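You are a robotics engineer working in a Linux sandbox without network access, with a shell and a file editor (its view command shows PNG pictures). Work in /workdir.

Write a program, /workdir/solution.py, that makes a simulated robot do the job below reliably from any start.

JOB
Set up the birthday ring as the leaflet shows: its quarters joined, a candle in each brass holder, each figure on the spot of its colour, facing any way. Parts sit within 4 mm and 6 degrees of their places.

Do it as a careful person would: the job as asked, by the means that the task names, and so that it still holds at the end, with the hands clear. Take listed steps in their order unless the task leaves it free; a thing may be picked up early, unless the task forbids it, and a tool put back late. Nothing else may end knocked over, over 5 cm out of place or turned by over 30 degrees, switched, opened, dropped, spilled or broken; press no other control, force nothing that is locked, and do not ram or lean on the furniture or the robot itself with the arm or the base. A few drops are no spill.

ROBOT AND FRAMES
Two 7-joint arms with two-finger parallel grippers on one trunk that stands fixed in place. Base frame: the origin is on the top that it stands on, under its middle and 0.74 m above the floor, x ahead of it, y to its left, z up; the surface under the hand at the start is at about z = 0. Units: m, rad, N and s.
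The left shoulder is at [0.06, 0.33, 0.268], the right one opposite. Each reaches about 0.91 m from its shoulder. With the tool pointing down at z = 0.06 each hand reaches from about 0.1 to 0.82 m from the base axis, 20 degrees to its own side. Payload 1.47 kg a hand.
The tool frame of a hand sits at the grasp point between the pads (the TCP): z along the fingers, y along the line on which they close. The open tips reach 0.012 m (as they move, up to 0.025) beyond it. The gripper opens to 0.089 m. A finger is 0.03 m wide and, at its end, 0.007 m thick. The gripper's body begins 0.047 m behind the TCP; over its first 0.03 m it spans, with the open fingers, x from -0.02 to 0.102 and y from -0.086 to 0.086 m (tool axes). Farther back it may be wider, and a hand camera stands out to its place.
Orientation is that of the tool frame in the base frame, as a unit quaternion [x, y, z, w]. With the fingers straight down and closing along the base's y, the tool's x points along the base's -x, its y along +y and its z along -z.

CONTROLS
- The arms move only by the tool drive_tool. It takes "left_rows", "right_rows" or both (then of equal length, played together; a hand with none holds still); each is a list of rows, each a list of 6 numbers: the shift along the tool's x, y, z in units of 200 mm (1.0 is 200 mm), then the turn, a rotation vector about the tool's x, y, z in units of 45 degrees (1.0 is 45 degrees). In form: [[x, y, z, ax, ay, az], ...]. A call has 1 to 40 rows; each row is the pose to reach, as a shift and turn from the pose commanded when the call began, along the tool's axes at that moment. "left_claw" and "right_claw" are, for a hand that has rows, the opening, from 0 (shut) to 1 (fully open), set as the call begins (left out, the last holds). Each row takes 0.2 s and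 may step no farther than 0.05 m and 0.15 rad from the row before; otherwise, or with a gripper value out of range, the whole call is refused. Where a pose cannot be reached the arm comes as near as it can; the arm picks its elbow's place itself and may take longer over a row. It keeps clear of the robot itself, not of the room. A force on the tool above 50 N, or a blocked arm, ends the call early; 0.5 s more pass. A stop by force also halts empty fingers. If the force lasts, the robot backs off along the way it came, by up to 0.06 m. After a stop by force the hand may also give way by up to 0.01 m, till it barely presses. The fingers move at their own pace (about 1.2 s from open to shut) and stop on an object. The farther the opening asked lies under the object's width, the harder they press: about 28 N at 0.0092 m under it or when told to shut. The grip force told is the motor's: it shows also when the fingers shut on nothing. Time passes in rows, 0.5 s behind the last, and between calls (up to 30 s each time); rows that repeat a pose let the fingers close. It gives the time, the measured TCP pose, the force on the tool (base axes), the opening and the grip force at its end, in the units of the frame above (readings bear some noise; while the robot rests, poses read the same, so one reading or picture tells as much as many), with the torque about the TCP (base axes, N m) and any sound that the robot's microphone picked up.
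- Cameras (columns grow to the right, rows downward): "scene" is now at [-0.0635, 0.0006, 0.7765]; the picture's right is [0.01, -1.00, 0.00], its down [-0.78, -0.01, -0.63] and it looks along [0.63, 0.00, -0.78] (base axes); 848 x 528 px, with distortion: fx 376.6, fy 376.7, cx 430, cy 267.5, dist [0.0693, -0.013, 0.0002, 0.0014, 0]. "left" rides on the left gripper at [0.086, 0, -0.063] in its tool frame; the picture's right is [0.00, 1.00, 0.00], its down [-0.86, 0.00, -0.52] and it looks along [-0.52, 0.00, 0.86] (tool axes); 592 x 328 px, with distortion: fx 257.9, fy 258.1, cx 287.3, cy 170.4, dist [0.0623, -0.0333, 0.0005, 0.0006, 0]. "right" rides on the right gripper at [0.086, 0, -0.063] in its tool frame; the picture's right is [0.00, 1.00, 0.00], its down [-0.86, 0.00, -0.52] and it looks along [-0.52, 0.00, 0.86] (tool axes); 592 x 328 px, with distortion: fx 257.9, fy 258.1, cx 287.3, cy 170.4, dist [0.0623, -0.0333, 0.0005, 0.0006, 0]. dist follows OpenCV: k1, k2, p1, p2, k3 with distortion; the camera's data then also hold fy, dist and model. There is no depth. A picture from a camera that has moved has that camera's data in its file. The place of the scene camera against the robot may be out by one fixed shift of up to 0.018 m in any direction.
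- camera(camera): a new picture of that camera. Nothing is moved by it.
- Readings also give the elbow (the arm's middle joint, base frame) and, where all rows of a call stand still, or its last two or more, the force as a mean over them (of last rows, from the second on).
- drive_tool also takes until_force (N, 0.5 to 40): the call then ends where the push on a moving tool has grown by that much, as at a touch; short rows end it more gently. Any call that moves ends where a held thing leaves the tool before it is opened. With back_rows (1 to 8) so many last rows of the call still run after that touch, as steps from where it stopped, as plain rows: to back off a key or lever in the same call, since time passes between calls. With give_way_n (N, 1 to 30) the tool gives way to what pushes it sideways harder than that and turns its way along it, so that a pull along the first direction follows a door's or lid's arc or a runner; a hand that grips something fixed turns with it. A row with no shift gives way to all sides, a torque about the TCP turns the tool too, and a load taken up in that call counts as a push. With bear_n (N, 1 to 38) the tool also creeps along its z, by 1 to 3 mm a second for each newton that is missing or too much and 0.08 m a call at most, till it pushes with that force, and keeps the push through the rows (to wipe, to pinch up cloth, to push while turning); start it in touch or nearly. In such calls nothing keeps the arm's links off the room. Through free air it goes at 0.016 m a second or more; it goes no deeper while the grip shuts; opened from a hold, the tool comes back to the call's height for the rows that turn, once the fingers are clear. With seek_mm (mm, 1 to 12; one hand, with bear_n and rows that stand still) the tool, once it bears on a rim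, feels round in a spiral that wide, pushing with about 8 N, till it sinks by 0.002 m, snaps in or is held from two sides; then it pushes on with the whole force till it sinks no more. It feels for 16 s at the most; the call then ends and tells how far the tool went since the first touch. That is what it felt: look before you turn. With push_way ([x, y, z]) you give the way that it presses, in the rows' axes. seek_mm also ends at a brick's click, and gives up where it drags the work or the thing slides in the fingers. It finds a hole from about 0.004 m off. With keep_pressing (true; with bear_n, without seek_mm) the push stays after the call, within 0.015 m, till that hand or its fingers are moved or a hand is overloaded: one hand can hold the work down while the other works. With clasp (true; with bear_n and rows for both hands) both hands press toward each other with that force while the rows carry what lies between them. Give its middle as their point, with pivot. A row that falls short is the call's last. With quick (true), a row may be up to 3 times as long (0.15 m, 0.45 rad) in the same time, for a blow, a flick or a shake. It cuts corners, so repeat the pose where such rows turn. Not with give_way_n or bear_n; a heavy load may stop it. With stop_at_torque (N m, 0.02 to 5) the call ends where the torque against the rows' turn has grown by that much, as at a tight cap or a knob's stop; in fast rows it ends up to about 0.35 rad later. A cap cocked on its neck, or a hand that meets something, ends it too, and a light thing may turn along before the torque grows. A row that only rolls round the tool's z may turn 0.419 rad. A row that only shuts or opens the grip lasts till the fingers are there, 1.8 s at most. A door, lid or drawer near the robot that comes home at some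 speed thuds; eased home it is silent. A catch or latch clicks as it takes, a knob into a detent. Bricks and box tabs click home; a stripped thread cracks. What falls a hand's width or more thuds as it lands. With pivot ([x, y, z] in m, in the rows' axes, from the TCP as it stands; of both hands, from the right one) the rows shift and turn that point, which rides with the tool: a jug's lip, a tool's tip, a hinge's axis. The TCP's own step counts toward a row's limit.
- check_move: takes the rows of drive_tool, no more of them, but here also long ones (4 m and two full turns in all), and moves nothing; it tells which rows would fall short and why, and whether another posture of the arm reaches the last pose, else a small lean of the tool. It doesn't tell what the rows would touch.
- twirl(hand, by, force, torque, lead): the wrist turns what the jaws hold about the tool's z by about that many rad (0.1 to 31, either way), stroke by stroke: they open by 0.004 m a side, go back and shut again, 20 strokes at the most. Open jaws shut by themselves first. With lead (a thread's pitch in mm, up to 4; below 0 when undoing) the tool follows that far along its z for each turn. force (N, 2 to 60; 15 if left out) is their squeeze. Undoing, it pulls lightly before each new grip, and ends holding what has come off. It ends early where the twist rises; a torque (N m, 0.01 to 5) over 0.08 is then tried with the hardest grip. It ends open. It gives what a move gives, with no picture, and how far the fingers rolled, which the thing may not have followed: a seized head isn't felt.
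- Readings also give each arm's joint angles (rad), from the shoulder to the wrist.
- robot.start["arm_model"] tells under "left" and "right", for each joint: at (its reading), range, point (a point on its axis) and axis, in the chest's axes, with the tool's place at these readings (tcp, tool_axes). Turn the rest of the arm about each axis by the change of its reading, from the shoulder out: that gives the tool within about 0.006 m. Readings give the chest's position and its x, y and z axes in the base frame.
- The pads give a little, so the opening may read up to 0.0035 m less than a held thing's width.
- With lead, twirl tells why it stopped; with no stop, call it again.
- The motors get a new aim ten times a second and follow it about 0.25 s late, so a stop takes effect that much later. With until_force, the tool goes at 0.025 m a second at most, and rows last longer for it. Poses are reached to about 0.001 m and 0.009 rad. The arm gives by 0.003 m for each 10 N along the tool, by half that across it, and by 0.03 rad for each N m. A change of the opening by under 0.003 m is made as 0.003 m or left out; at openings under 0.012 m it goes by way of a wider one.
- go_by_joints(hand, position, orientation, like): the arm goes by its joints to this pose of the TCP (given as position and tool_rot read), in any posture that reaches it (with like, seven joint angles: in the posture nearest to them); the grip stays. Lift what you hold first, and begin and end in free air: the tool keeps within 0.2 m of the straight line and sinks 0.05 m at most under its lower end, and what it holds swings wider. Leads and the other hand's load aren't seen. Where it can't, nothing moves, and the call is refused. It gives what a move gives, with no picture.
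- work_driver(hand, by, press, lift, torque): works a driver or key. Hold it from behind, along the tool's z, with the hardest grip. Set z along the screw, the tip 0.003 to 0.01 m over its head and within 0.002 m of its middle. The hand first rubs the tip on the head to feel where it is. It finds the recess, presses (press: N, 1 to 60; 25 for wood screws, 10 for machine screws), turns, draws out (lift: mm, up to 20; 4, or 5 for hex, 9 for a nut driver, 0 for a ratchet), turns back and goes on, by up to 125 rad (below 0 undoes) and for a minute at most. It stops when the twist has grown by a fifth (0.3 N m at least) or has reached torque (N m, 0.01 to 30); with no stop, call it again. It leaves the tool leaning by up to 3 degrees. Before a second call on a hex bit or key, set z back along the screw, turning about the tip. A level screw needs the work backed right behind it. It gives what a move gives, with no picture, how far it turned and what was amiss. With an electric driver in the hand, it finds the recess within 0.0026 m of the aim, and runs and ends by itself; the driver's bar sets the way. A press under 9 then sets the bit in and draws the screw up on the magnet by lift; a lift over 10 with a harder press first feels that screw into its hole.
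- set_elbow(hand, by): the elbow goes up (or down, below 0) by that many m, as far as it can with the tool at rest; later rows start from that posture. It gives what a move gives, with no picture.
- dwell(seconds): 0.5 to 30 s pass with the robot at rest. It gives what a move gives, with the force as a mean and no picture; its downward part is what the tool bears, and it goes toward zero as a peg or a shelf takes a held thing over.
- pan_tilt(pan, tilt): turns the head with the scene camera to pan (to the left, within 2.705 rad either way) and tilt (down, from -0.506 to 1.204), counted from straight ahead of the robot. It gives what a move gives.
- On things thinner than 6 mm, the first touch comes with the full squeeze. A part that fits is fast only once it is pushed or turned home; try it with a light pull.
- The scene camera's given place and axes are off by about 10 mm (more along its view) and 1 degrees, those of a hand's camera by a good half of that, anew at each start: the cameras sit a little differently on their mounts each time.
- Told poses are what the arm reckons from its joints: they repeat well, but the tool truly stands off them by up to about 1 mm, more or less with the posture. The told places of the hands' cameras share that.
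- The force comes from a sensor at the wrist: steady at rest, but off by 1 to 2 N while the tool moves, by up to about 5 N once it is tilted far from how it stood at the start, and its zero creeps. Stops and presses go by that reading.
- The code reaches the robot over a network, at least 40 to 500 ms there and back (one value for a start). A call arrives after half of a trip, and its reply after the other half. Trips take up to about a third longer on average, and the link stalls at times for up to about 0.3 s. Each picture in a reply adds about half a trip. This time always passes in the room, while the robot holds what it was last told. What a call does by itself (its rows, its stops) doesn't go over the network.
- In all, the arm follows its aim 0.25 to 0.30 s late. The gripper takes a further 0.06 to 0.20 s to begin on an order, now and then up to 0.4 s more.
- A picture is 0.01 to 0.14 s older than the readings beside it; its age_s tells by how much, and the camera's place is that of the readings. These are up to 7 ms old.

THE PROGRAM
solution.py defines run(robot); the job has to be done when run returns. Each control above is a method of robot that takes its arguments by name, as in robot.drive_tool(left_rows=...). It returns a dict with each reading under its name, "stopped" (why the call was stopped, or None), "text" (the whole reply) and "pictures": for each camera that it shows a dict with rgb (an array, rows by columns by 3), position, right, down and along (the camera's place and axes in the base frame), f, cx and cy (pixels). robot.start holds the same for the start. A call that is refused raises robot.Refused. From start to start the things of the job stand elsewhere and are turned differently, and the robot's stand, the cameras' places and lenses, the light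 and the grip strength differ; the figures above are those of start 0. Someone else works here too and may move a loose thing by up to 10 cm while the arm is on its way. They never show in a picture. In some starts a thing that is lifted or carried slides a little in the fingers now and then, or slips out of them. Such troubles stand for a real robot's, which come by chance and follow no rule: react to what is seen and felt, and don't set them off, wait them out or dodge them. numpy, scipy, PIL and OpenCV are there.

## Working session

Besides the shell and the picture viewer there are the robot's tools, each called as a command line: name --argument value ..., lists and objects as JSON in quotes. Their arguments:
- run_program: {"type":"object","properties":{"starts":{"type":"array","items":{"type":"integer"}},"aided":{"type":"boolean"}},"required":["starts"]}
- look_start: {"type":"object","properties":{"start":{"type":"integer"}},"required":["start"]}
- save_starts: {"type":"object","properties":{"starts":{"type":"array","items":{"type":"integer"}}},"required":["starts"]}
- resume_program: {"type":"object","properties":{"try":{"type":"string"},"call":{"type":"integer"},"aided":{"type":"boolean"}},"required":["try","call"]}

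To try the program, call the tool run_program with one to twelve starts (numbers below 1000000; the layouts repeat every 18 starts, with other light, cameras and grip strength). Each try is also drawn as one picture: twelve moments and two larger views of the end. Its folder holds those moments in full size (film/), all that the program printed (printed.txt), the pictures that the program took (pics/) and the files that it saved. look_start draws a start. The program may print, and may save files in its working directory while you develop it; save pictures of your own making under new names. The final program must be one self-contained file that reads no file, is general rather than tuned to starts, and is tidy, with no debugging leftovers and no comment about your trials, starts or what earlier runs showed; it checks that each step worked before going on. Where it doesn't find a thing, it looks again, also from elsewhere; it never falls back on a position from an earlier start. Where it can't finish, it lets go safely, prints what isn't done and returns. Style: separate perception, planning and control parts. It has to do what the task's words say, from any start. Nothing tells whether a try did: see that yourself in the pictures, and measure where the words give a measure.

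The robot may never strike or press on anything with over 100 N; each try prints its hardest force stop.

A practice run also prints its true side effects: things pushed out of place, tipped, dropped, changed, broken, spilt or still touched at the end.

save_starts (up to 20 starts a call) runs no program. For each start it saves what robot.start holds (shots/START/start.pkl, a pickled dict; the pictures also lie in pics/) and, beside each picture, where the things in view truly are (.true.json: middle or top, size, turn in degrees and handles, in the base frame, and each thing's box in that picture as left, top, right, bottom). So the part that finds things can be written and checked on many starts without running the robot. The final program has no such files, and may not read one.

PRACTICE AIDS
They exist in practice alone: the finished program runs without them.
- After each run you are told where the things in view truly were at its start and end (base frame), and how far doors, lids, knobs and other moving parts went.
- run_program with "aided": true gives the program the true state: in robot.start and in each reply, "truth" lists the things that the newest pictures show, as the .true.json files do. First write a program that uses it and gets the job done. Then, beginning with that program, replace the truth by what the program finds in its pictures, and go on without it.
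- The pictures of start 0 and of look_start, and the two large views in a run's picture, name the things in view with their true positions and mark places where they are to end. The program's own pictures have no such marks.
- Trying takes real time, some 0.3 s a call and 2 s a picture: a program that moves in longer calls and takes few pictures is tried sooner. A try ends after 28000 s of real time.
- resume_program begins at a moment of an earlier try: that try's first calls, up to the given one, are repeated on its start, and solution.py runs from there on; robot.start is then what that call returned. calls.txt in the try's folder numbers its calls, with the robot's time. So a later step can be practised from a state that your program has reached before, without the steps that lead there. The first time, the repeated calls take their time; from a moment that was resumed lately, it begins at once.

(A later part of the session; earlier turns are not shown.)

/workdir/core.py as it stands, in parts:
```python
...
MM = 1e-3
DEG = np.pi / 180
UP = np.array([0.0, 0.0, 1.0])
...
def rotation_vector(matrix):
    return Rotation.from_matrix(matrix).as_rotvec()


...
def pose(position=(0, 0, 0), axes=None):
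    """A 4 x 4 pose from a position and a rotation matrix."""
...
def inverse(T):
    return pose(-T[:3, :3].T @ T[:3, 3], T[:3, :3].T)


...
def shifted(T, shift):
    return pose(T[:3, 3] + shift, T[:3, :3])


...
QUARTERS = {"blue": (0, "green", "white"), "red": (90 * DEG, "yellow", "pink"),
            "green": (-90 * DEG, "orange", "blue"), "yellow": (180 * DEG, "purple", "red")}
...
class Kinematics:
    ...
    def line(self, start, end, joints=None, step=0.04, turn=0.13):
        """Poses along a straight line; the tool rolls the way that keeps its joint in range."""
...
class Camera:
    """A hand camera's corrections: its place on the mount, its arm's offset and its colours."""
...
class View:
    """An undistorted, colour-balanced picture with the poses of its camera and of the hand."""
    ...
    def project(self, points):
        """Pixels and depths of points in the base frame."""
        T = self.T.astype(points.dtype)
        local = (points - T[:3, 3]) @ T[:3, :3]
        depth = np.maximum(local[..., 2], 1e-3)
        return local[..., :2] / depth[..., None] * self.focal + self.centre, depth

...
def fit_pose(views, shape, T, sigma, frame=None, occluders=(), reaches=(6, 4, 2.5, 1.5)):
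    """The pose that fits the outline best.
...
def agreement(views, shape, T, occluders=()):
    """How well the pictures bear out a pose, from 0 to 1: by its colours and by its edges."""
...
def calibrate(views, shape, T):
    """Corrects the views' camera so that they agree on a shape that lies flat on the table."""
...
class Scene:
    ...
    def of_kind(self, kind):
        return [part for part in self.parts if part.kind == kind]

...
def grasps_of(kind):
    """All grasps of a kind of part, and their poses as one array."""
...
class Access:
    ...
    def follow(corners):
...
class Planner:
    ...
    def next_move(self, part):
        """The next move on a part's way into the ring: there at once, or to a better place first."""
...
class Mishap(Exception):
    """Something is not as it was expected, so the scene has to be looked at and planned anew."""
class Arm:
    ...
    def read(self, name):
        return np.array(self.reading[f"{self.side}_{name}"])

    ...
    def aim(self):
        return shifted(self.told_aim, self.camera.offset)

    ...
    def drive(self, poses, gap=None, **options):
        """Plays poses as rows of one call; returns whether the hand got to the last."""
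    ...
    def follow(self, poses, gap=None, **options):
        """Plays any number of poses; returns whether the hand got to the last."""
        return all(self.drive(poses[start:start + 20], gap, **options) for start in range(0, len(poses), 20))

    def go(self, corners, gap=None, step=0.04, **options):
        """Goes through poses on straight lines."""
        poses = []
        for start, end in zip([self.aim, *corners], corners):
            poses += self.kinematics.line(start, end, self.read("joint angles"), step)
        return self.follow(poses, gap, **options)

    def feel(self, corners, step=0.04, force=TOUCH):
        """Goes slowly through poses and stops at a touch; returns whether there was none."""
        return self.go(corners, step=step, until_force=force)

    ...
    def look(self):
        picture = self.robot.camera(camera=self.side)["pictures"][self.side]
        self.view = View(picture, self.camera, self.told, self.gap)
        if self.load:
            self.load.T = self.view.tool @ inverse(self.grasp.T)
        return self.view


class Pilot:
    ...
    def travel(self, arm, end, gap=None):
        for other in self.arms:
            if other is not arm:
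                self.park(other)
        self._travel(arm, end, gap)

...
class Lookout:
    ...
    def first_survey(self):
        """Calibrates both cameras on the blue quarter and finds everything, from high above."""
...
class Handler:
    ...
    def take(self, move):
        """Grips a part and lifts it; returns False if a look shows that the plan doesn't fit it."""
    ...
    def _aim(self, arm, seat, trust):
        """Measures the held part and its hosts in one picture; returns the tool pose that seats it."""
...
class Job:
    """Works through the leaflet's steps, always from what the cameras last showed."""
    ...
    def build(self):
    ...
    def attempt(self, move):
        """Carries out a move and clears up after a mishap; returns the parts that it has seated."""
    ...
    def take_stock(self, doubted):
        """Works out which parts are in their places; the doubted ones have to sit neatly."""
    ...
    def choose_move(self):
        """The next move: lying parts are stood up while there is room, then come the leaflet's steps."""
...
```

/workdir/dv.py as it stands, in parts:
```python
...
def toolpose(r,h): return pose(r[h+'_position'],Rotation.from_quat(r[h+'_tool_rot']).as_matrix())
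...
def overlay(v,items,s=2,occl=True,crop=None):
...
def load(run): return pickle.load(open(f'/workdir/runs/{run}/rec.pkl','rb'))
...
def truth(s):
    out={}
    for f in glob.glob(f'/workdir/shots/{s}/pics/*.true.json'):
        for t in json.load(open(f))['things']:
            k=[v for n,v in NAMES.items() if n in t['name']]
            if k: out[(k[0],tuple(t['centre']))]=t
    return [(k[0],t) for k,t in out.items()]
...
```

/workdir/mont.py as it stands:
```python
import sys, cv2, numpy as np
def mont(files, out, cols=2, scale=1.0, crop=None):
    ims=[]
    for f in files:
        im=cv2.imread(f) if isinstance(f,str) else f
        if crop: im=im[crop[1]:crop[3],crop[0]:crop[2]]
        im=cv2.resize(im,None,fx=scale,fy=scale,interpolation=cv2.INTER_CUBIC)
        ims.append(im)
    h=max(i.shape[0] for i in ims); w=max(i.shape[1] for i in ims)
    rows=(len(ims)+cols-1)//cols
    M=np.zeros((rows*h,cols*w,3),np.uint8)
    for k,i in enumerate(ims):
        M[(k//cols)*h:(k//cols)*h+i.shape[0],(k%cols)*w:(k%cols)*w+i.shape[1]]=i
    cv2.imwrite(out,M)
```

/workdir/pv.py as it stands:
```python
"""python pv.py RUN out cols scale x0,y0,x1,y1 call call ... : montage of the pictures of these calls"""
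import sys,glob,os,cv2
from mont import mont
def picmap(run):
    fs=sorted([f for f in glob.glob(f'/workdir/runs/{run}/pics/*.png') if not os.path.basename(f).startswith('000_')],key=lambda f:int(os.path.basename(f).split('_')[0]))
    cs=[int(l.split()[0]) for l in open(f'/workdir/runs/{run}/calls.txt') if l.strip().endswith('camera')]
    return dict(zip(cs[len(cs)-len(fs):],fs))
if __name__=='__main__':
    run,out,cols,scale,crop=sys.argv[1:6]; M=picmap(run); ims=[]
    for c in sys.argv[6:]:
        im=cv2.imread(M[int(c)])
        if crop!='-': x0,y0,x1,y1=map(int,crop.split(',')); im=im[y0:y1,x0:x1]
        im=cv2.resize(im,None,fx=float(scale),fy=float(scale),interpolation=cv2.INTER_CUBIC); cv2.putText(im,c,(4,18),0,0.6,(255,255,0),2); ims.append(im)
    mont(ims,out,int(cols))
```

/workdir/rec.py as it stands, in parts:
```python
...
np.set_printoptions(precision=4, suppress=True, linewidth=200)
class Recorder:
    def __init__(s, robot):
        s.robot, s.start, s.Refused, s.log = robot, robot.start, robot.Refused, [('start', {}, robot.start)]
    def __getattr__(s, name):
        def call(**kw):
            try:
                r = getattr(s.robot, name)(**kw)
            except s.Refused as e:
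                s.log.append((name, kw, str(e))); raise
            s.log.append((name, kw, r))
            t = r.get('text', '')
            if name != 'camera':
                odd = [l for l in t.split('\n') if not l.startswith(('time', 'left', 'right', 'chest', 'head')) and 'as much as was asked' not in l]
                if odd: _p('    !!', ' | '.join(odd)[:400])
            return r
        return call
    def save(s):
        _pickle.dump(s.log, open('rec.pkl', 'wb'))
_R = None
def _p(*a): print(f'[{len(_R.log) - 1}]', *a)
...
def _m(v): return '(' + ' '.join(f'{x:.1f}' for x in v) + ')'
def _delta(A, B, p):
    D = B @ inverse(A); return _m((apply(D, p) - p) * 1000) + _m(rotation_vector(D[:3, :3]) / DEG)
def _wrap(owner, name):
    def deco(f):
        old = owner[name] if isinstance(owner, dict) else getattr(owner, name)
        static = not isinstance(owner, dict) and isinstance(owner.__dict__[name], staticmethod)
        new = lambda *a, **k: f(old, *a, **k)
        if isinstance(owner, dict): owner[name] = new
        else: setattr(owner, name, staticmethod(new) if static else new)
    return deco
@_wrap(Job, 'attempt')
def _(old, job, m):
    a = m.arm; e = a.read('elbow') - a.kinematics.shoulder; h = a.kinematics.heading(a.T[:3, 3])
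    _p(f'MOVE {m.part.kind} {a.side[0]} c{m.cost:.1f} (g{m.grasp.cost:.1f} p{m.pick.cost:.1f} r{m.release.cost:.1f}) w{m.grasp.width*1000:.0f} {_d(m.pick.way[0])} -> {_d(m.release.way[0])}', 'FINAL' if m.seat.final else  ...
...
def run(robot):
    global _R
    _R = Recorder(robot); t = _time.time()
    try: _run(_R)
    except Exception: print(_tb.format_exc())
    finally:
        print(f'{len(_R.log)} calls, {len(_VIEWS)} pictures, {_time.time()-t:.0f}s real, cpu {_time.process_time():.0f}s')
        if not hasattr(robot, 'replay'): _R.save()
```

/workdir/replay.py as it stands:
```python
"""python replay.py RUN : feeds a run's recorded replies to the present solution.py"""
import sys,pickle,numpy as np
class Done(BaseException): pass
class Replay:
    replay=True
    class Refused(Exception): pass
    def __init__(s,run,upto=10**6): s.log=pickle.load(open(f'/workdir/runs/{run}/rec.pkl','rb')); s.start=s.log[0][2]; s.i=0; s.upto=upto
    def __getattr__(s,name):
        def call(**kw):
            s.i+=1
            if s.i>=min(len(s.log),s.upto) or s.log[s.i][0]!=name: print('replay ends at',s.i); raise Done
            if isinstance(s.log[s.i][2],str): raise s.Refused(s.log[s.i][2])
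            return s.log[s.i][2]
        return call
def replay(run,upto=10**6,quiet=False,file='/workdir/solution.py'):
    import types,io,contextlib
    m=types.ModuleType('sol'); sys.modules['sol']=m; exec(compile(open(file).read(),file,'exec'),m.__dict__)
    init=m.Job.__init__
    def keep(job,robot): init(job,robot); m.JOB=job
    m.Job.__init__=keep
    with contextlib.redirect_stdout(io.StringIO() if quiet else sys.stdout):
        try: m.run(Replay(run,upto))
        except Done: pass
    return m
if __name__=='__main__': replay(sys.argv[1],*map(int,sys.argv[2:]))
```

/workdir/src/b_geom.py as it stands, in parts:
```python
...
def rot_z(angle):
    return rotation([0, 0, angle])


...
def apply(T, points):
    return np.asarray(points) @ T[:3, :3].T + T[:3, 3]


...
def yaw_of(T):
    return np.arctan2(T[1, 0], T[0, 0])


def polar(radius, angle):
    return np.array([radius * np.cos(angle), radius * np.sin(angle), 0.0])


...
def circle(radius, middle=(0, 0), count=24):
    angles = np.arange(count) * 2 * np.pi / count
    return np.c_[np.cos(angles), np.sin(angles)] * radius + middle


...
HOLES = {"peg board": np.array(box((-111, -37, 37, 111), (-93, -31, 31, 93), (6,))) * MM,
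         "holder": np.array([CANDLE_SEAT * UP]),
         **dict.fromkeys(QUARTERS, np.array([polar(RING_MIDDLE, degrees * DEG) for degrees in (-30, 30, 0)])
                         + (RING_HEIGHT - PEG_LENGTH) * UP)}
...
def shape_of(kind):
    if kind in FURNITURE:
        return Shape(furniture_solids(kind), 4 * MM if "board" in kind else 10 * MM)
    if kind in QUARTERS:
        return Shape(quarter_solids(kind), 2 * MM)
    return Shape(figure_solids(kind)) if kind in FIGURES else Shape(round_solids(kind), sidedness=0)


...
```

View /workdir/v/a.png

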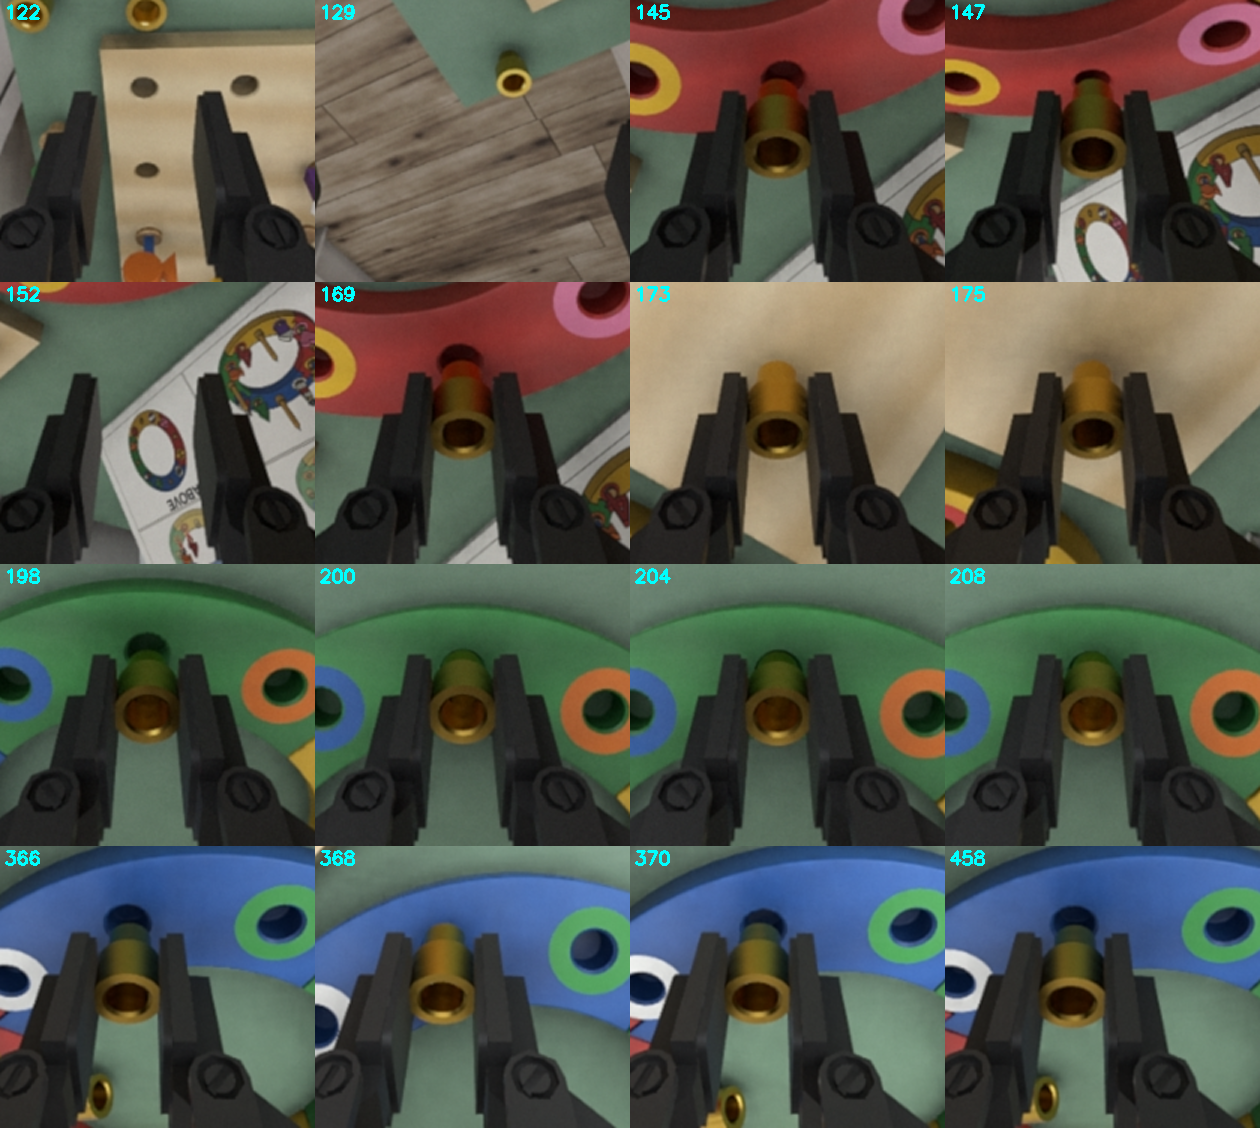

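```bash
cd /workdir && cp -r src bak/src2 && cat build.py && python - <<'E'
s=open('rec.py').read()
s=s.replace("""        s.robot, s.start, s.Refused, s.log = robot, robot.start, robot.Refused, [('start', {}, robot.start)]
""","""        s.robot, s.start, s.Refused, s.snaps, s.first = robot, robot.start, robot.Refused, [], 0
        if _STATE:
            s.start = dict(_STATE['start'], **robot.dwell(seconds=0.5)); s.first = _STATE['call'] + 1
        s.log = [None] * s.first + [('start', {}, _strip(s.start))]
""")
s=s.replace("s.log.append((name, kw, r))","s.log.append((name, kw, _strip(r)))")
s=s.replace("_pickle.dump(s.log, open('rec.pkl', 'wb'))","_pickle.dump(s.log, open('rec.pkl', 'wb')); _pickle.dump(s.snaps, open('snaps.pkl', 'wb'))")
s=s.replace("class Recorder:","""_STATE = None
def _strip(r): return dict(r, pictures={c: {k: v for k, v in p.items() if k != 'rgb'} for c, p in r.get('pictures', {}).items()})
def _snap(job):
    sc = job.scene
    return dict(call=len(_R.log) - 1, start=_strip(_R.start), site=job.planner.site, things=[(t.T, t.placed) for t in (*sc.furniture.values(), *sc.parts)],
                arms=[(a.parked, a.told_aim, a.camera.correction, a.camera.offset, a.camera.gain, a.camera.mount) for a in job.pilot.arms])
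def _restore(job):
    sc = job.scene; job.planner.site = _STATE['site']
    for t, row in zip((*sc.furniture.values(), *sc.parts), _STATE['things']): t.T, t.placed = row
    for a, row in zip(job.pilot.arms, _STATE['arms']):
        a.parked, a.told_aim, a.camera.correction, a.camera.offset, a.camera.gain, m = row; a.camera.mounts = [m] * 30; a.look()
class Recorder:""")
s=s.replace("""@_wrap(Job, 'attempt')
def _(old, job, m):
""","""@_wrap(Job, 'build')
def _(old, job):
    if _STATE: job.lookout.first_survey = lambda: _restore(job)
    old(job)
@_wrap(Job, 'attempt')
def _(old, job, m):
    _R.snaps.append(_snap(job))
""")
open('rec.py','w').write(s)
s=open('replay.py').read()
s=s.replace("s.start=s.log[0][2]; s.i=0; s.upto=upto","s.i=sum(e is None for e in s.log); s.start=s.log[s.i][2]; s.upto=upto; s.pics=picmap(run)")
s=s.replace("import sys,pickle,numpy as np","import sys,pickle,cv2,numpy as np\nfrom pv import picmap")
s=s.replace("            s.i+=1\n","            if name=='dwell' and s.log[s.i][0]=='start' and s.i: return s.start\n            s.i+=1\n")
s=s.replace("            return s.log[s.i][2]\n","""            r=s.log[s.i][2]
            if name=='camera': r=dict(r,pictures={c:dict(p,rgb=cv2.imread(s.pics[s.i])[:,:,::-1]) for c,p in r['pictures'].items()})
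            return r
""")
open('replay.py','w').write(s)
open('build.py','w').write('''"""python build.py [extra.py ...] [RUN:CALL] : concatenates src/*.py (and extras; RUN:CALL embeds a snapshot to resume from)"""
import sys,glob,pickle,base64
core=''.join(open(f).read() for f in sorted(glob.glob('/workdir/src/*.py')))
open('/workdir/core.py','w').write(core)
extra=''
for a in sys.argv[1:]:
    if ':' in a:
        run,call=a.split(':'); snaps=pickle.load(open(f'/workdir/runs/{run}/snaps.pkl','rb'))
        snap=[s for s in snaps if s['call']==int(call)][0]
        extra+=f"import base64\\n_STATE = _pickle.loads(base64.b64decode({base64.b64encode(pickle.dumps(snap))!r}))\\n"
    else: extra+=open(a).read()
open('/workdir/solution.py','w').write(core+extra)
''')
E
cat > x_ins.py <<'E'

# ---- insertion experiment ----
def _tight(view, shape, held, trust, occluders):
    T = fit_pose([view], shape, view.tool @ held, (1.5 * MM, 0.5 * MM, 0.3 * MM, 0.7 * DEG, 1 * DEG, 1 * DEG), view.tool @ pose((0, 0, 0.018)), occluders, (5, 3, 2, 1.5))
    _p('    held', _delta(held, inverse(view.tool) @ T, np.array([0, 0, .018])), f'{agreement([view], shape, T, occluders):.2f}')
    return inverse(view.tool) @ T
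def _build(job):
    if _STATE: _restore(job)
    else: job.lookout.first_survey()
    doubted = []
    while True:
        job.take_stock([])
        m = job.choose_move()
        if m.part.kind not in QUARTERS: break
        job.attempt(m)
    _R.snaps.append(_snap(job)); _p('SNAP')
    globals()['fit_held'] = _tight
    H = job.handler
    for kind in ('house',):
        part = job.scene.of_kind(kind)[0]; m = job.planner.next_move(part); arm, seat = m.arm, m.seat
        H.take(m); job.pilot.travel(arm, m.release.way[-1]); arm.feel([shifted(m.release.way[0], 0.020 * UP)])
        down = lambda: (-UP @ arm.aim[:3, :3]).tolist()
        def A(t): arm.follow(arm.kinematics.line(arm.aim, shifted(t, -5 * MM * UP), step=2.5 * MM), until_force=4)
        def A2(t): arm.follow(arm.kinematics.line(arm.aim, shifted(t, -5 * MM * UP), step=1.5 * MM), until_force=10)
        def B(t): arm.drive([arm.aim] * 15, bear_n=5, give_way_n=1, push_way=down()); arm.told_aim = arm.told
        def B2(t): arm.drive([arm.aim] * 15, bear_n=6, push_way=down()); arm.told_aim = arm.told
        def C(t): arm.drive([arm.aim] * 2, bear_n=6, seek_mm=4, push_way=down()); arm.told_aim = arm.told
        for name, f in (('A', A), ('A2', A2), ('B', B), ('B2', B2), ('C', C)):
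            for off in ((0, 0), (1.2, 0), (-1.2, 0), (0, 1.2), (0, -2), (3, 0)):
                tool = H._aim(arm, seat, 0)
                target = arm.aim @ inverse(arm.view.tool) @ tool @ pose((off[0] * MM, off[1] * MM, 0))
                e0 = (arm.T - arm.aim)[:3, 3] @ tool[:3, :3]
                arm.go([shifted(target, 0.020 * UP)]); e1 = (arm.T - arm.aim)[:3, 3] @ tool[:3, :3]; t0 = arm.reading['time_s']
                try: f(target)
                except _R.Refused as e: _p('refused', e); break
                d = (arm.T - tool)[:3, 3] @ tool[:3, :3]
                _p(f'TRIAL {name} {off} e0{_m(e0*1000)} e1{_m(e1*1000)} end{_m(d*1000)} turn{_m(rotation_vector(tool[:3,:3].T@arm.T[:3,:3])/DEG)} F{_m(arm.read("ft_force") @ tool[:3, :3])} {arm.reading["time_s"]-t0:.1f}s')
                arm.feel([pose(arm.aim[:3, 3] * (1, 1, 0) + (tool[2, 3] + 0.020) * UP, tool[:3, :3])], step=5 * MM, force=15)
    raise Mishap('end of the experiment')
Job.build = _build
Job.finish = lambda job: None
E
python build.py rec.py x_ins.py && python -c "import solution"
```

```text
import glob,sys
def text(upto='z'):
    return ''.join(open(f).read() for f in sorted(glob.glob('/workdir/src/*.py')) if f.split('/')[-1][0]<=upto)
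if __name__=='__main__':
    t=text()
    open('/workdir/core.py','w').write(t)
    extra=''.join(open(f).read() for f in sys.argv[1:])
    open('/workdir/solution.py','w').write(t+extra)
```

run_program --starts '[3]'

```text
start 3: the program ran to its end; ended at 541 s after 261 calls; force stops 0; side effects: br hut is still touched; picture: runs/010_start3/film.png
truly, at the start (base frame, m): blue ring quarter middle [0.487, 0.004, 0.01], turned -39.0 degrees; green ring quarter middle [0.716, -0.167, 0.019], turned -108.0 degrees; yellow ring quarter middle [0.455, -0.204, 0.019], turned 89.0 degrees; red ring quarter middle [0.56, -0.278, 0.019], turned 88.0 degrees; brass candle holder middle [0.658, 0.169, 0.021], turned 91.0 degrees; beeswax candle middle [0.436, 0.166, 0.05], turned 91.0 degrees; brass candle holder middle [0.657, 0.231, 0.021], turned 91.0 degrees; beeswax candle middle [0.435, 0.228, 0.05], turned 91.0 degrees; brass candle holder middle [0.712, 0.414, 0.015], turned -152.0 degrees; beeswax candle middle [0.434, 0.29, 0.05], turned 91.0 degrees; brass candle holder middle [0.712, 0.353, 0.015], turned -84.0 degrees; beeswax candle middle [0.433, 0.352, 0.05], turned 91.0 degrees; wooden number four middle [0.509, 0.229, 0.042], turned 91.0 degrees; wooden sailing boat middle [0.584, 0.168, 0.042], turned 91.0 degrees; wooden fish middle [0.507, 0.353, 0.032], turned 91.0 degrees; wooden lighthouse middle [0.582, 0.292, 0.044], turned 91.0 degrees
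truly, at the end (base frame, m): blue ring quarter middle [0.546, 0.073, 0.01], turned -28.0 degrees; green ring quarter middle [0.587, -0.06, 0.01], turned -117.0 degrees; yellow ring quarter middle [0.456, -0.1, 0.01], turned 152.0 degrees; red ring quarter middle [0.415, 0.033, 0.01], turned 63.0 degrees; beeswax candle middle [0.436, 0.166, 0.05], turned 91.0 degrees; beeswax candle middle [0.435, 0.228, 0.05], turned 91.0 degrees; beeswax candle middle [0.434, 0.29, 0.05], turned 91.0 degrees; beeswax candle middle [0.433, 0.352, 0.05], turned 91.0 degrees; wooden number four middle [0.509, 0.229, 0.042], turned 91.0 degrees; wooden sailing boat middle [0.584, 0.168, 0.042], turned 91.0 degrees; wooden fish middle [0.507, 0.353, 0.032], turned 91.0 degrees; wooden lighthouse middle [0.582, 0.292, 0.044], turned 91.0 degrees; wooden star middle [0.508, 0.291, 0.04], turned 91.0 degrees; wooden fir tree middle [0.606, 0.416, 0.036], turned -36.0 degrees; wooden heart middle [0.51, 0.167, 0.036], turned 91.0 degrees; wooden beach hut middle [0.41, -0.072, 0.06], turned 136.0 degrees
 stopped in row 2 (left hand): it sank and bears again, or is held from two sides; the commanded pose is now the measured one
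[240] TRIAL C (0, 0) e0(-0.3 0.1 3.5) e1(-1.3 -0.3 3.6) end(-0.8 -0.2 2.2) turn(0.3 -0.4 -0.1) F(-0.6 -0.0 -1.3) 4.4s
[242]     held (-0.1 0.1 0.0)(-0.1 -0.1 -0.4) 0.68
[242]     refit yellow (0.3 -0.2 -0.1)(-0.0 0.0 0.0) 0.86
[244]     !! the left tool went since the first touch: [-0.0005, 0.0011, -0.0121] | stopped in row 2 (left hand): it sank and bears again, or is held from two sides; the commanded pose is now the measured one
[244] TRIAL C (1.2, 0) e0(0.4 -0.2 -0.2) e1(0.1 -0.4 -0.6) end(-0.2 -0.2 2.1) turn(0.2 -0.6 -0.0) F(-0.2 0.1 -1.5) 5.1s
[246]     held (-0.1 0.0 0.0)(0.1 -0.1 -0.2) 0.69
[246]     refit yellow (0.4 -0.2 0.1)(-0.0 -0.0 -0.0) 0.86
[248]     !! the left tool went since the first touch: [-0.0007, 0.0007, -0.0104] | stopped in row 2 (left hand): it sank and bears again, or is held from two sides; the commanded pose is now the measured one
[248] TRIAL C (-1.2, 0) e0(0.3 -0.3 0.2) e1(0.8 -0.1 0.1) end(-1.9 0.3 2.3) turn(0.1 -0.5 -0.0) F(-0.3 -0.3 -1.1) 4.3s
[250]     held (-0.0 0.0 0.0)(0.0 0.0 -0.1) 0.67
[250]     refit yellow (-0.3 -0.1 -0.2)(-0.0 0.0 0.1) 0.85
[252]     !! the left tool went since the first touch: [-0.0009, -0.0011, -0.0118] | stopped in row 2 (left hand): it sank and bears again, or is held from two sides; the commanded pose is now the measured one
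[252] TRIAL C (0, 1.2) e0(0.1 -0.3 -0.2) e1(-0.3 -0.5 0.1) end(0.4 2.4 2.2) turn(0.2 -0.3 0.0) F(-0.1 -0.2 -1.1) 4.8s
[254]     held (-0.1 0.0 0.0)(0.1 -0.1 -0.1) 0.68
[254]     refit yellow (0.7 -2.0 0.0)(-0.0 -0.0 1.2) 0.85
[256]     !! the left tool went since the first touch: [-0.0037, -0.0012, -0.0131] | stopped in row 2 (left hand): it sank and bears again, or is held from two sides; the commanded pose is now the measured one
[256] TRIAL C (0, -2) e0(0.8 0.5 -0.3) e1(0.5 0.5 0.2) end(-0.8 0.9 2.3) turn(0.2 -0.4 -0.1) F(0.2 0.2 -1.1) 6.1s
[258]     held (-0.1 -0.1 0.0)(0.0 -0.1 0.4) 0.69
[258]     refit yellow (0.2 -0.7 0.1)(0.0 0.0 0.3) 0.84
[260]     !! the left tool went since the first touch: [-0.003, 0.0045, -0.0132] | stopped in row 2 (left hand): it sank and bears again, or is held from two sides; the commanded pose is now the measured one
[260] TRIAL C (3, 0) e0(-0.1 0.6 -0.3) e1(-0.2 -0.3 0.7) end(-2.0 -1.8 2.9) turn(0.1 -0.7 -0.1) F(-0.6 -0.2 -1.7) 8.8s
Cannot go on: end of the experiment.
262 calls, 76 pictures, 582s real, cpu 29s
```

```bash
cd /workdir && ls -la runs/010_start3 && sed -n '/SNAP/,$p' runs/010_start3/printed.txt | grep -v held | cut -c1-150 | sed 's/  */ /g; s/ refit yellow/ y/; s/the left tool went since the first touch//; s/| stopped in row.*//' | awk '/TRIAL/{printf "\n%s",$0;next}{printf " |%s",substr($0,6,90)}'
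```

```text
total 1824
drwxr-xr-x  4 agent agent    4096 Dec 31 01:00 .
drwxr-xr-x 29 agent agent    4096 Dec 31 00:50 ..
-rw-r--r--  1 agent agent    5534 Jan  1  1970 calls.txt
drwxr-xr-x  2 agent agent    4096 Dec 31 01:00 film
-rw-r--r--  1 agent agent 1710325 Jan  1  1970 film.png
drwxr-xr-x  2 agent agent    4096 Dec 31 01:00 pics
-rw-r--r--  1 agent agent   10781 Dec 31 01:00 printed.txt
-rw-r--r--  1 agent agent  116175 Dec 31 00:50 solution.py
 | SNAP | refit house (-0.2 0.2 -0.2)(1.2 0.2 -0.4) 0.79 | y (0.3 -0.3 1.0)(-0.2 -0.4 -0.1) 0.86
[144] TRIAL A (0, 0) e0(-0.7 -0.1 1.3) e1(-0.5 0.6 1.3) end(0.6 0.3 -10.8) turn(0.1 0.1 0.1) F(0.1 0.1 -0.5) 2.0s | y (-0.0 -0.5 -0.2)(0.0 -0.0 -0.1) 0.85
[148] TRIAL A (1.2, 0) e0(-0.5 -0.2 -0.7) e1(0.4 -0.3 -0.5) end(1.2 -0.3 -11.2) turn(0.0 0.1 0.1) F(-0.4 0.1 -0.7) 1.9s | y (0.4 -0.6 -0.0)(0.0 0.0 -0.0) 0.85
[152] TRIAL A (-1.2, 0) e0(0.3 0.3 -1.2) e1(0.5 -0.0 -0.4) end(-0.9 -0.5 -0.4) turn(0.0 0.2 -0.0) F(-0.6 -0.3 -0.9) 3.0s | y (-0.3 0.7 -0.0)(-0.0 0.0 -0.1) 0.85
[156] TRIAL A (0, 1.2) e0(-0.6 0.1 -0.1) e1(-0.5 -0.0 -0.3) end(0.3 0.5 -9.9) turn(0.2 -0.2 -0.0) F(0.0 -0.1 -0.0) 2.1s | y (0.0 -0.9 -0.2)(-0.0 -0.0 0.2) 0.85
[160] TRIAL A (0, -2) e0(-0.1 0.1 -0.8) e1(-0.4 -0.3 -0.6) end(-0.1 -2.3 -11.1) turn(-0.2 0.2 -0.0) F(-0.1 -0.0 -0.5) 1.9s | y (0.2 0.3 0.3)(0.0 0.0 0.0) 0.86
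[164] TRIAL A (3, 0) e0(-0.2 -0.2 -0.2) e1(-0.0 -0.1 -0.1) end(3.4 -0.6 -12.6) turn(-0.1 0.2 0.0) F(-0.5 -0.5 -0.9) 2.0s | y (0.3 -0.6 0.2)(0.0 0.0 -0.1) 0.86
[168] TRIAL A2 (0, 0) e0(-0.0 0.3 -0.0) e1(0.2 0.2 0.3) end(-0.1 -0.8 -9.2) turn(-0.1 -0.1 0.1) F(-0.2 -0.1 -0.5) 3.1s | y (0.2 -0.1 -0.3)(-0.0 -0.0 0.1) 0.86
[172] TRIAL A2 (1.2, 0) e0(0.4 0.4 -0.7) e1(-0.3 0.8 0.1) end(1.3 -0.2 -11.3) turn(-0.1 0.3 0.1) F(-0.3 -0.0 -0.2) 2.8s | y (0.5 -0.1 -0.0)(-0.0 -0.0 0.1) 0.86
[176] TRIAL A2 (-1.2, 0) e0(-0.1 -0.1 0.1) e1(-0.1 -0.0 0.1) end(-0.5 -0.5 0.3) turn(-0.1 0.0 0.0) F(-3.6 -0.1 -8.9) 4.3s | y (0.2 -0.1 0.0)(-0.0 -0.0 0.1) 0.86
[180] TRIAL A2 (0, 1.2) e0(0.2 -0.7 -0.2) e1(0.3 0.1 -0.3) end(-0.2 0.8 -10.0) turn(0.2 -0.1 0.0) F(-1.2 -0.5 -1.8) 3.0s | y (-0.1 -0.1 -0.1)(0.0 0.0 0.0) 0.86
[184] TRIAL A2 (0, -2) e0(0.6 0.3 -0.7) e1(-0.4 0.9 -0.0) end(0.0 -2.1 0.3) turn(-0.1 0.1 -0.1) F(-3.3 -0.1 -8.7) 4.2s | y (1.3 -0.0 0.1)(-0.0 -0.0 -0.4) 0.85
[188] TRIAL A2 (3, 0) e0(-0.2 0.5 -0.7) e1(-0.3 0.4 0.6) end(3.9 -0.3 -11.9) turn(0.1 -0.0 0.0) F(-0.1 -0.1 -1.0) 2.9s | y (0.1 -0.1 0.1)(0.0 0.0 -0.1) 0.87
[192] TRIAL B (0, 0) e0(-0.3 0.0 -0.3) e1(-0.9 0.1 0.3) end(-0.9 0.1 0.9) turn(-0.3 -0.3 -0.1) F(-2.1 -0.0 -6.1) 3.8s | y (-0.6 0.2 -0.3)(-0.0 0.0 0.2) 0.85
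[196] TRIAL B (1.2, 0) e0(-0.1 -0.6 2.2) e1(0.0 -0.7 2.5) end(0.6 -0.2 -3.4) turn(0.1 -1.0 -0.0) F(0.1 -0.2 -0.4) 3.7s | y (0.6 -0.6 0.2)(-0.0 -0.0 0.1) 0.85
[200] TRIAL B (-1.2, 0) e0(0.2 -0.3 -0.4) e1(-0.5 -0.4 0.3) end(-0.8 -0.3 1.0) turn(0.4 -0.1 -0.0) F(-0.6 -0.8 -4.3) 3.9s | y (-0.3 0.1 0.0)(-0.0 -0.0 0.0) 0.86
[204] TRIAL B (0, 1.2) e0(-0.6 0.8 1.6) e1(-1.5 0.5 2.9) end(-0.3 0.8 1.1) turn(-0.1 0.2 0.0) F(-1.7 0.4 -5.7) 3.9s | y (0.2 -0.9 0.1)(-0.0 0.0 0.4) 0.84
[208] TRIAL B (0, -2) e0(-0.6 -0.5 2.9) e1(-0.4 -0.4 3.3) end(-1.3 -1.3 -0.9) turn(0.2 -0.0 0.0) F(0.3 0.0 -0.5) 3.9s | y (0.4 0.4 -0.3)(0.0 0.0 -0.3) 0.86
[212] TRIAL B (3, 0) e0(0.6 0.2 -0.6) e1(-0.0 -0.3 0.6) end(2.7 -0.0 -11.7) turn(-0.5 0.1 0.0) F(-0.6 -0.2 -5.2) 3.8s | y (-0.0 -0.1 0.3)(0.0 -0.0 -0.1) 0.85
[216] TRIAL B2 (0, 0) e0(-0.3 0.0 2.8) e1(-0.3 -0.4 2.9) end(0.5 -0.3 -9.2) turn(0.2 0.2 -0.0) F(-2.2 -0.0 -5.2) 3.8s | y (0.1 -0.4 -0.3)(-0.0 0.0 0.1) 0.85
[220] TRIAL B2 (1.2, 0) e0(-0.9 0.1 2.3) e1(-0.3 0.2 2.7) end(1.8 -0.5 -11.2) turn(-0.0 -0.3 -0.0) F(-3.0 -0.4 -7.0) 3.7s | y (0.4 -0.2 0.3)(0.0 -0.0 0.0) 0.86
[224] TRIAL B2 (-1.2, 0) e0(-0.2 0.0 2.9) e1(-0.1 -0.1 2.6) end(-0.5 -0.2 1.8) turn(0.2 -0.1 0.0) F(-2.3 0.0 -5.1) 3.8s | y (0.1 -0.2 -0.4)(-0.0 -0.0 0.1) 0.85
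[228] TRIAL B2 (0, 1.2) e0(-0.4 -0.4 2.0) e1(-0.7 -0.4 2.6) end(-0.1 0.5 -9.6) turn(-0.1 -0.5 -0.0) F(-2.0 -0.2 -5.1) 3.8s | y (-0.1 0.1 0.1)(-0.0 0.0 0.0) 0.84
[232] TRIAL B2 (0, -2) e0(-0.2 0.4 1.9) e1(-0.2 0.3 2.2) end(-0.2 -1.3 -9.6) turn(0.0 0.1 0.0) F(-2.4 0.6 -5.6) 3.8s | y (0.8 -0.4 0.2)(0.0 0.0 -0.1) 0.86
[236] TRIAL B2 (3, 0) e0(0.2 -0.1 3.2) e1(0.2 -0.8 3.2) end(3.8 -0.6 -11.0) turn(0.0 -0.3 0.0) F(-1.6 -0.2 -6.0) 3.9s | y (-0.1 0.3 0.1)(0.0 0.0 -0.0) 0.86
[240] TRIAL C (0, 0) e0(-0.3 0.1 3.5) e1(-1.3 -0.3 3.6) end(-0.8 -0.2 2.2) turn(0.3 -0.4 -0.1) F(-0.6 -0.0 -1.3) 4.4s | y (0.3 -0.2 -0.1)(-0.0 0.0 0.0) 0.86
[244] TRIAL C (1.2, 0) e0(0.4 -0.2 -0.2) e1(0.1 -0.4 -0.6) end(-0.2 -0.2 2.1) turn(0.2 -0.6 -0.0) F(-0.2 0.1 -1.5) 5.1s | y (0.4 -0.2 0.1)(-0.0 -0.0 -0.0) 0.86
[248] TRIAL C (-1.2, 0) e0(0.3 -0.3 0.2) e1(0.8 -0.1 0.1) end(-1.9 0.3 2.3) turn(0.1 -0.5 -0.0) F(-0.3 -0.3 -1.1) 4.3s | y (-0.3 -0.1 -0.2)(-0.0 0.0 0.1) 0.85
[252] TRIAL C (0, 1.2) e0(0.1 -0.3 -0.2) e1(-0.3 -0.5 0.1) end(0.4 2.4 2.2) turn(0.2 -0.3 0.0) F(-0.1 -0.2 -1.1) 4.8s | y (0.7 -2.0 0.0)(-0.0 -0.0 1.2) 0.85
[256] TRIAL C (0, -2) e0(0.8 0.5 -0.3) e1(0.5 0.5 0.2) end(-0.8 0.9 2.3) turn(0.2 -0.4 -0.1) F(0.2 0.2 -1.1) 6.1s | y (0.2 -0.7 0.1)(0.0 0.0 0.3) 0.84
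[260] TRIAL C (3, 0) e0(-0.1 0.6 -0.3) e1(-0.2 -0.3 0.7) end(-2.0 -1.8 2.9) turn(0.1 -0.7 -0.1) F(-0.6 -0.2 -1.7) 8.8s |t go on: end of the experiment. |alls, 76 pictures, 582s real, cpu 29s
```

```bash
cd /workdir && sed -i "s/if not hasattr(robot, 'replay'): _R.save()/if not getattr(type(robot), 'replay', False): _R.save()/" rec.py && cat >> dv.py <<'E'
from pv import picmap
def pic_views(run,start,gaps=lambda c:0.0888):
    st=pickle.load(open(f'/workdir/shots/{start}/start.pkl','rb')); cams={'left':Camera(),'right':Camera()}; V={}
    mount={h:inverse(toolpose(st,h))@View(st['pictures'][h],Camera(),toolpose(st,h),0.08).told for h in cams}
    class L(dict):
        def __missing__(s,c):
            f=s.M[c]; h=f.split('_')[-1][:-4]; p=json.load(open(f[:-3]+'json')); p['rgb']=cv2.imread(f)[:,:,::-1]
            T=pose(p['position'],Rotation.from_matrix(np.array([p['right'],p['down'],p['along']]).T).as_matrix())
            v=View(p,cams[h],T@inverse(mount[h]),gaps(c)); v.side=h; v.index=c; s[c]=v; return v
    V=L(); V.M=picmap(run)
    t=[t for k,t in truth(start) if k=='blue'][0]; yaw=(t['turn_deg']+90)*DEG if 'turn_deg' in t else (t['turn']+90)*DEG
    T0=pose(np.array(t['centre'])-polar(0.097,yaw)-0.01*UP,rot_z(yaw)); cs=sorted(V.M)[:27]
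    for h,orb in (('right',cs[2:8]),('left',cs[14:20])):
        b=calibrate([V[c] for c in orb],shape_of('blue'),T0)
        m=[V[c] for c in cs if V[c].side==h and agreement([V[c]],shape_of('blue'),b)>0.3]
        b=calibrate(m,shape_of('blue'),b); print(h,len(m),cams[h].offset*1000,cams[h].correction[:3,3]*1000,rotation_vector(cams[h].correction[:3,:3])/DEG,apply(b,shape_of('blue').middle))
    return V
E
python - <<'E'
from dv import *
print([t for k,t in truth(3) if k=='blue'][0])
E
grep -n "MOVE\|SNAP" runs/010_start3/printed.txt | cut -c1-150;  python pv.py 010_start3 v/a.png 2 2 140,70,440,328 142 146
```

```text
{'name': 'blue ring quarter', 'centre': [0.487, 0.004, 0.01], 'size': [0.19, 0.075, 0.02], 'yaw': -39.0, 'tilt': 0, 'foot_top_z': [0.0, 0.02], 'box': [23, 92, 92, 178]}
2:[56] MOVE blue l c0.1 (g0.0 p0.0 r0.0) w50 [0.495 0.013 0.027] az-39 lean0 -> [0.553 0.085 0.027] az-30 lean0 FINAL elbow 9 t=100
8:[71] MOVE red r c1.3 (g0.0 p0.3 r0.1) w50 [ 0.549 -0.277  0.035] az89 lean1 -> [0.404 0.045 0.027] az60 lean0 FINAL elbow -18 t=54
14:[84] MOVE red r c0.4 (g0.0 p0.2 r0.1) w50 [ 0.588 -0.288  0.036] az87 lean0 -> [0.404 0.045 0.027] az60 lean0 FINAL elbow 43 t=190
22:[99] MOVE green r c2.0 (g0.0 p0.3 r0.1) w50 [ 0.73  -0.174  0.032] az70 lean14 -> [ 0.591 -0.068  0.026] az60 lean10 FINAL elbow 2 t=230
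30:[113] MOVE yellow r c0.7 (g0.0 p0.2 r0.1) w50 [ 0.443 -0.203  0.035] az89 lean1 -> [ 0.443 -0.104  0.027] az150 lean0 FINAL elbow 5 t=265
44:[131] SNAP
```

```bash
cd /workdir && sed -n 8,44p runs/010_start3/printed.txt | cut -c1-130 | sed 's/  */ /g'; sed -i "s/yaw=(t\['turn_deg'\]+90)\*DEG if 'turn_deg' in t else (t\['turn'\]+90)\*DEG/yaw=(t['yaw']+90)*DEG/" dv.py && cat > t1.py <<'E'
from dv import *
V=pic_views('010_start3',3,lambda c:0.0888 if c<57 else 0.0115)
ims=[]
for c in (142,146,242):
    v=V[c]; Y=pose((0.5,-0.012,0),rot_z(241*DEG))
    Y=fit_pose([v],shape_of('yellow'),Y,(.01,.01,.0005,.002,.002,.1),None,(),(30,20,12,7,4))
    Y=fit_pose([v],shape_of('yellow'),Y,(.003,.003,.0015,.003,.003,.03),None,(),(7,4,2.5,1.5))
    g=[g for g in grasps_of('house')[0] if g.cost==0 and g.T[2,2]<-0.999][0]
    H=fit_pose([v],shape_of('house'),v.tool@inverse(g.T),(1.5 * MM, 0.5 * MM, 0.3 * MM, 0.7 * DEG, 1 * DEG, 1 * DEG), v.tool @ pose((0, 0, 0.018)),[(shape_of('yellow'),Y)])
    print(Y[:3,3],yaw_of(Y)/DEG,(inverse(v.tool)@H)[:3,3],inverse(g.T)[:3,3],(inverse(v.tool)@H)[:3,2],apply(inverse(v.tool)@Y,HOLES['yellow'][0]))
    s=4; im=overlay(v,[(shape_of('yellow'),Y),(shape_of('house'),H)],s)
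    for T,r,z,col in ((Y@pose(HOLES['yellow'][0]),9,14,(0,0,255)),(Y@pose(HOLES['yellow'][0]),17,14,(0,0,255)),(H,7.3,0,(0,255,0))):
        for u in v.project(apply(T,np.c_[circle(r,count=40),np.full(40,z)]*MM))[0]: cv2.circle(im,tuple(((u+.5)*s*16-8).astype(int)),12,col,-1,cv2.LINE_AA,4)
    ims.append(im[130*s:328*s,235*s:340*s])
mont(ims,'v/a.png',3)
E
python t1.py
```

```text
[71] MOVE red r c1.3 (g0.0 p0.3 r0.1) w50 [ 0.549 -0.277 0.035] az89 lean1 -> [0.404 0.045 0.027] az60 lean0 FINAL elbow -18 t=54
[74] refit red (-0.1 0.4 1.0)(0.3 0.6 0.0) 0.97
Trouble: the fingers met something beside the red.
[84] gone [('red', array([ 0.561, -0.277, 0.02 ]))]
[84] FIND 4 views 1s red:0.96@[ 0.6 -0.288 0.019]/0
[84] refit red (0.0 -0.0 -0.0)(-0.0 0.0 0.0) 0.96
[84] MOVE red r c0.4 (g0.0 p0.2 r0.1) w50 [ 0.588 -0.288 0.036] az87 lean0 -> [0.404 0.045 0.027] az60 lean0 FINAL elbow 43 t=190
[87] refit red (0.3 0.2 0.8)(0.3 -0.3 0.0) 0.96
[94] held (0.1 0.5 1.5)(-0.6 -0.2 -0.2) 0.94
[94] refit blue unseen
[96] lower 0.6 of 20 F [-0.4 -0.5 0.8] gap 0.0512 off (-0.2 -0.2)
[99] refit blue (0.1 -0.2 -0.4)(-0.0 0.2 -0.0) 0.92
[99] refit red (0.0 0.6 1.0)(0.4 -0.2 -0.5) 0.96
[99] misfit (0.6 1.9 0.5)
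[99] MOVE green r c2.0 (g0.0 p0.3 r0.1) w50 [ 0.73 -0.174 0.032] az70 lean14 -> [ 0.591 -0.068 0.026] az60 lean10 FINAL elbow 2
[101] refit green (0.4 0.3 0.8)(0.2 -1.0 -0.1) 0.95
[108] held (-0.1 0.6 0.5)(0.5 -0.2 0.2) 0.91
[108] refit blue unseen
[110] lower 1.4 of 20 F [-0.8 -0.6 0.4] gap 0.0515 off (1.3 0.1)
[113] refit blue (0.3 -0.0 0.4)(-0.1 -0.2 -0.1) 0.94
[113] refit green (0.5 0.2 0.8)(0.1 -0.1 -0.1) 0.95
[113] misfit (0.5 0.4 0.2)
[113] MOVE yellow r c0.7 (g0.0 p0.2 r0.1) w50 [ 0.443 -0.203 0.035] az89 lean1 -> [ 0.443 -0.104 0.027] az150 lean0 FINAL elbow 
[115] refit yellow (0.1 -0.0 0.6)(0.4 0.6 -0.1) 0.89
[122] held (0.0 0.6 0.6)(-0.8 -0.4 -0.3) 0.75
[122] refit red unseen
[122] refit green (0.6 0.3 -0.6)(-0.1 0.2 0.1) 0.71
[124] lower 19.4 of 20 F [-0.7 -0.4 0.1] gap 0.0512 off (0.3 0.3)
[126] held (-0.0 0.0 -0.0)(-0.3 -0.0 -0.0) 0.74
[126] refit red unseen
[126] refit green (0.6 0.7 -0.2)(0.1 -0.1 0.6) 0.79
[128] lower 0.4 of 20 F [-0.9 -0.4 0.7] gap 0.0512 off (-0.0 0.2)
[131] refit red unseen
[131] refit green (-0.7 -0.1 0.6)(-0.1 0.1 -0.2) 0.82
[131] refit yellow (0.1 -0.2 0.3)(0.1 0.2 -0.0) 0.79
[131] misfit (1.4 0.2 0.2)
[131] SNAP
right 12 [0.     0.     0.2625] [ 5.7342  4.0249 -3.8549] [ 0.0733  0.0062 -0.501 ] [0.488  0.0038 0.0101]
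left 13 [0.     0.     0.8929] [-0.5932  2.3923 -7.9055] [0.1242 0.1638 0.1108] [0.4869 0.0036 0.0101]
[ 0.498  -0.0101  0.0013] -119.91994061729343 [ 0.001  -0.0005  0.0561] [0.     0.     0.0559] [-0.0018  0.0083 -1.    ] [ 0.0026 -0.0006  0.0742]
[ 0.4982 -0.0107  0.0012] -120.01419037196867 [ 0.001  -0.0004  0.0561] [0.     0.     0.0559] [-0.0011  0.0054 -1.    ] [ 0.0009 -0.0005  0.0769]
[ 0.5022 -0.014   0.0013] -119.75009400144172 [ 0.0001 -0.0002  0.0561] [0.     0.     0.0559] [ 0.0079  0.0041 -1.    ] [-0.     -0.0001  0.0783]
```

View /workdir/v/a.png

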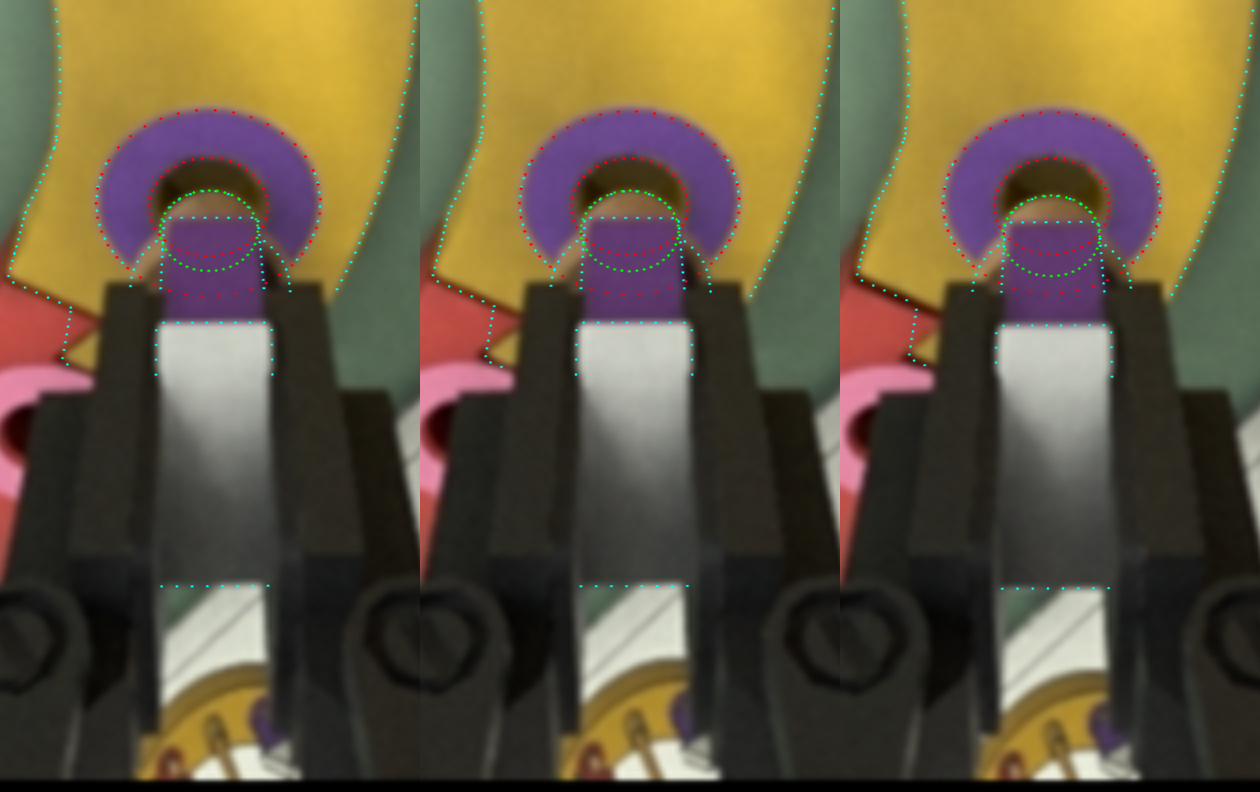

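```bash
cd /workdir && python pv.py 009_start3 v/a.png 6 1.0 190,70,400,328 818 820 825 903 907 912 922 929 933 939 943 950 960 962 967 845 2>/dev/null || python pv.py 009_start3 v/a.png 6 1.0 190,70,400,328 811 818 820 825 903 907 912 922 929 933 939 943 950 960 962 967 843 858; python pv.py 010_start3 v/b.png 2 1 - 94 99 108 122
```

```text
(no output)
```

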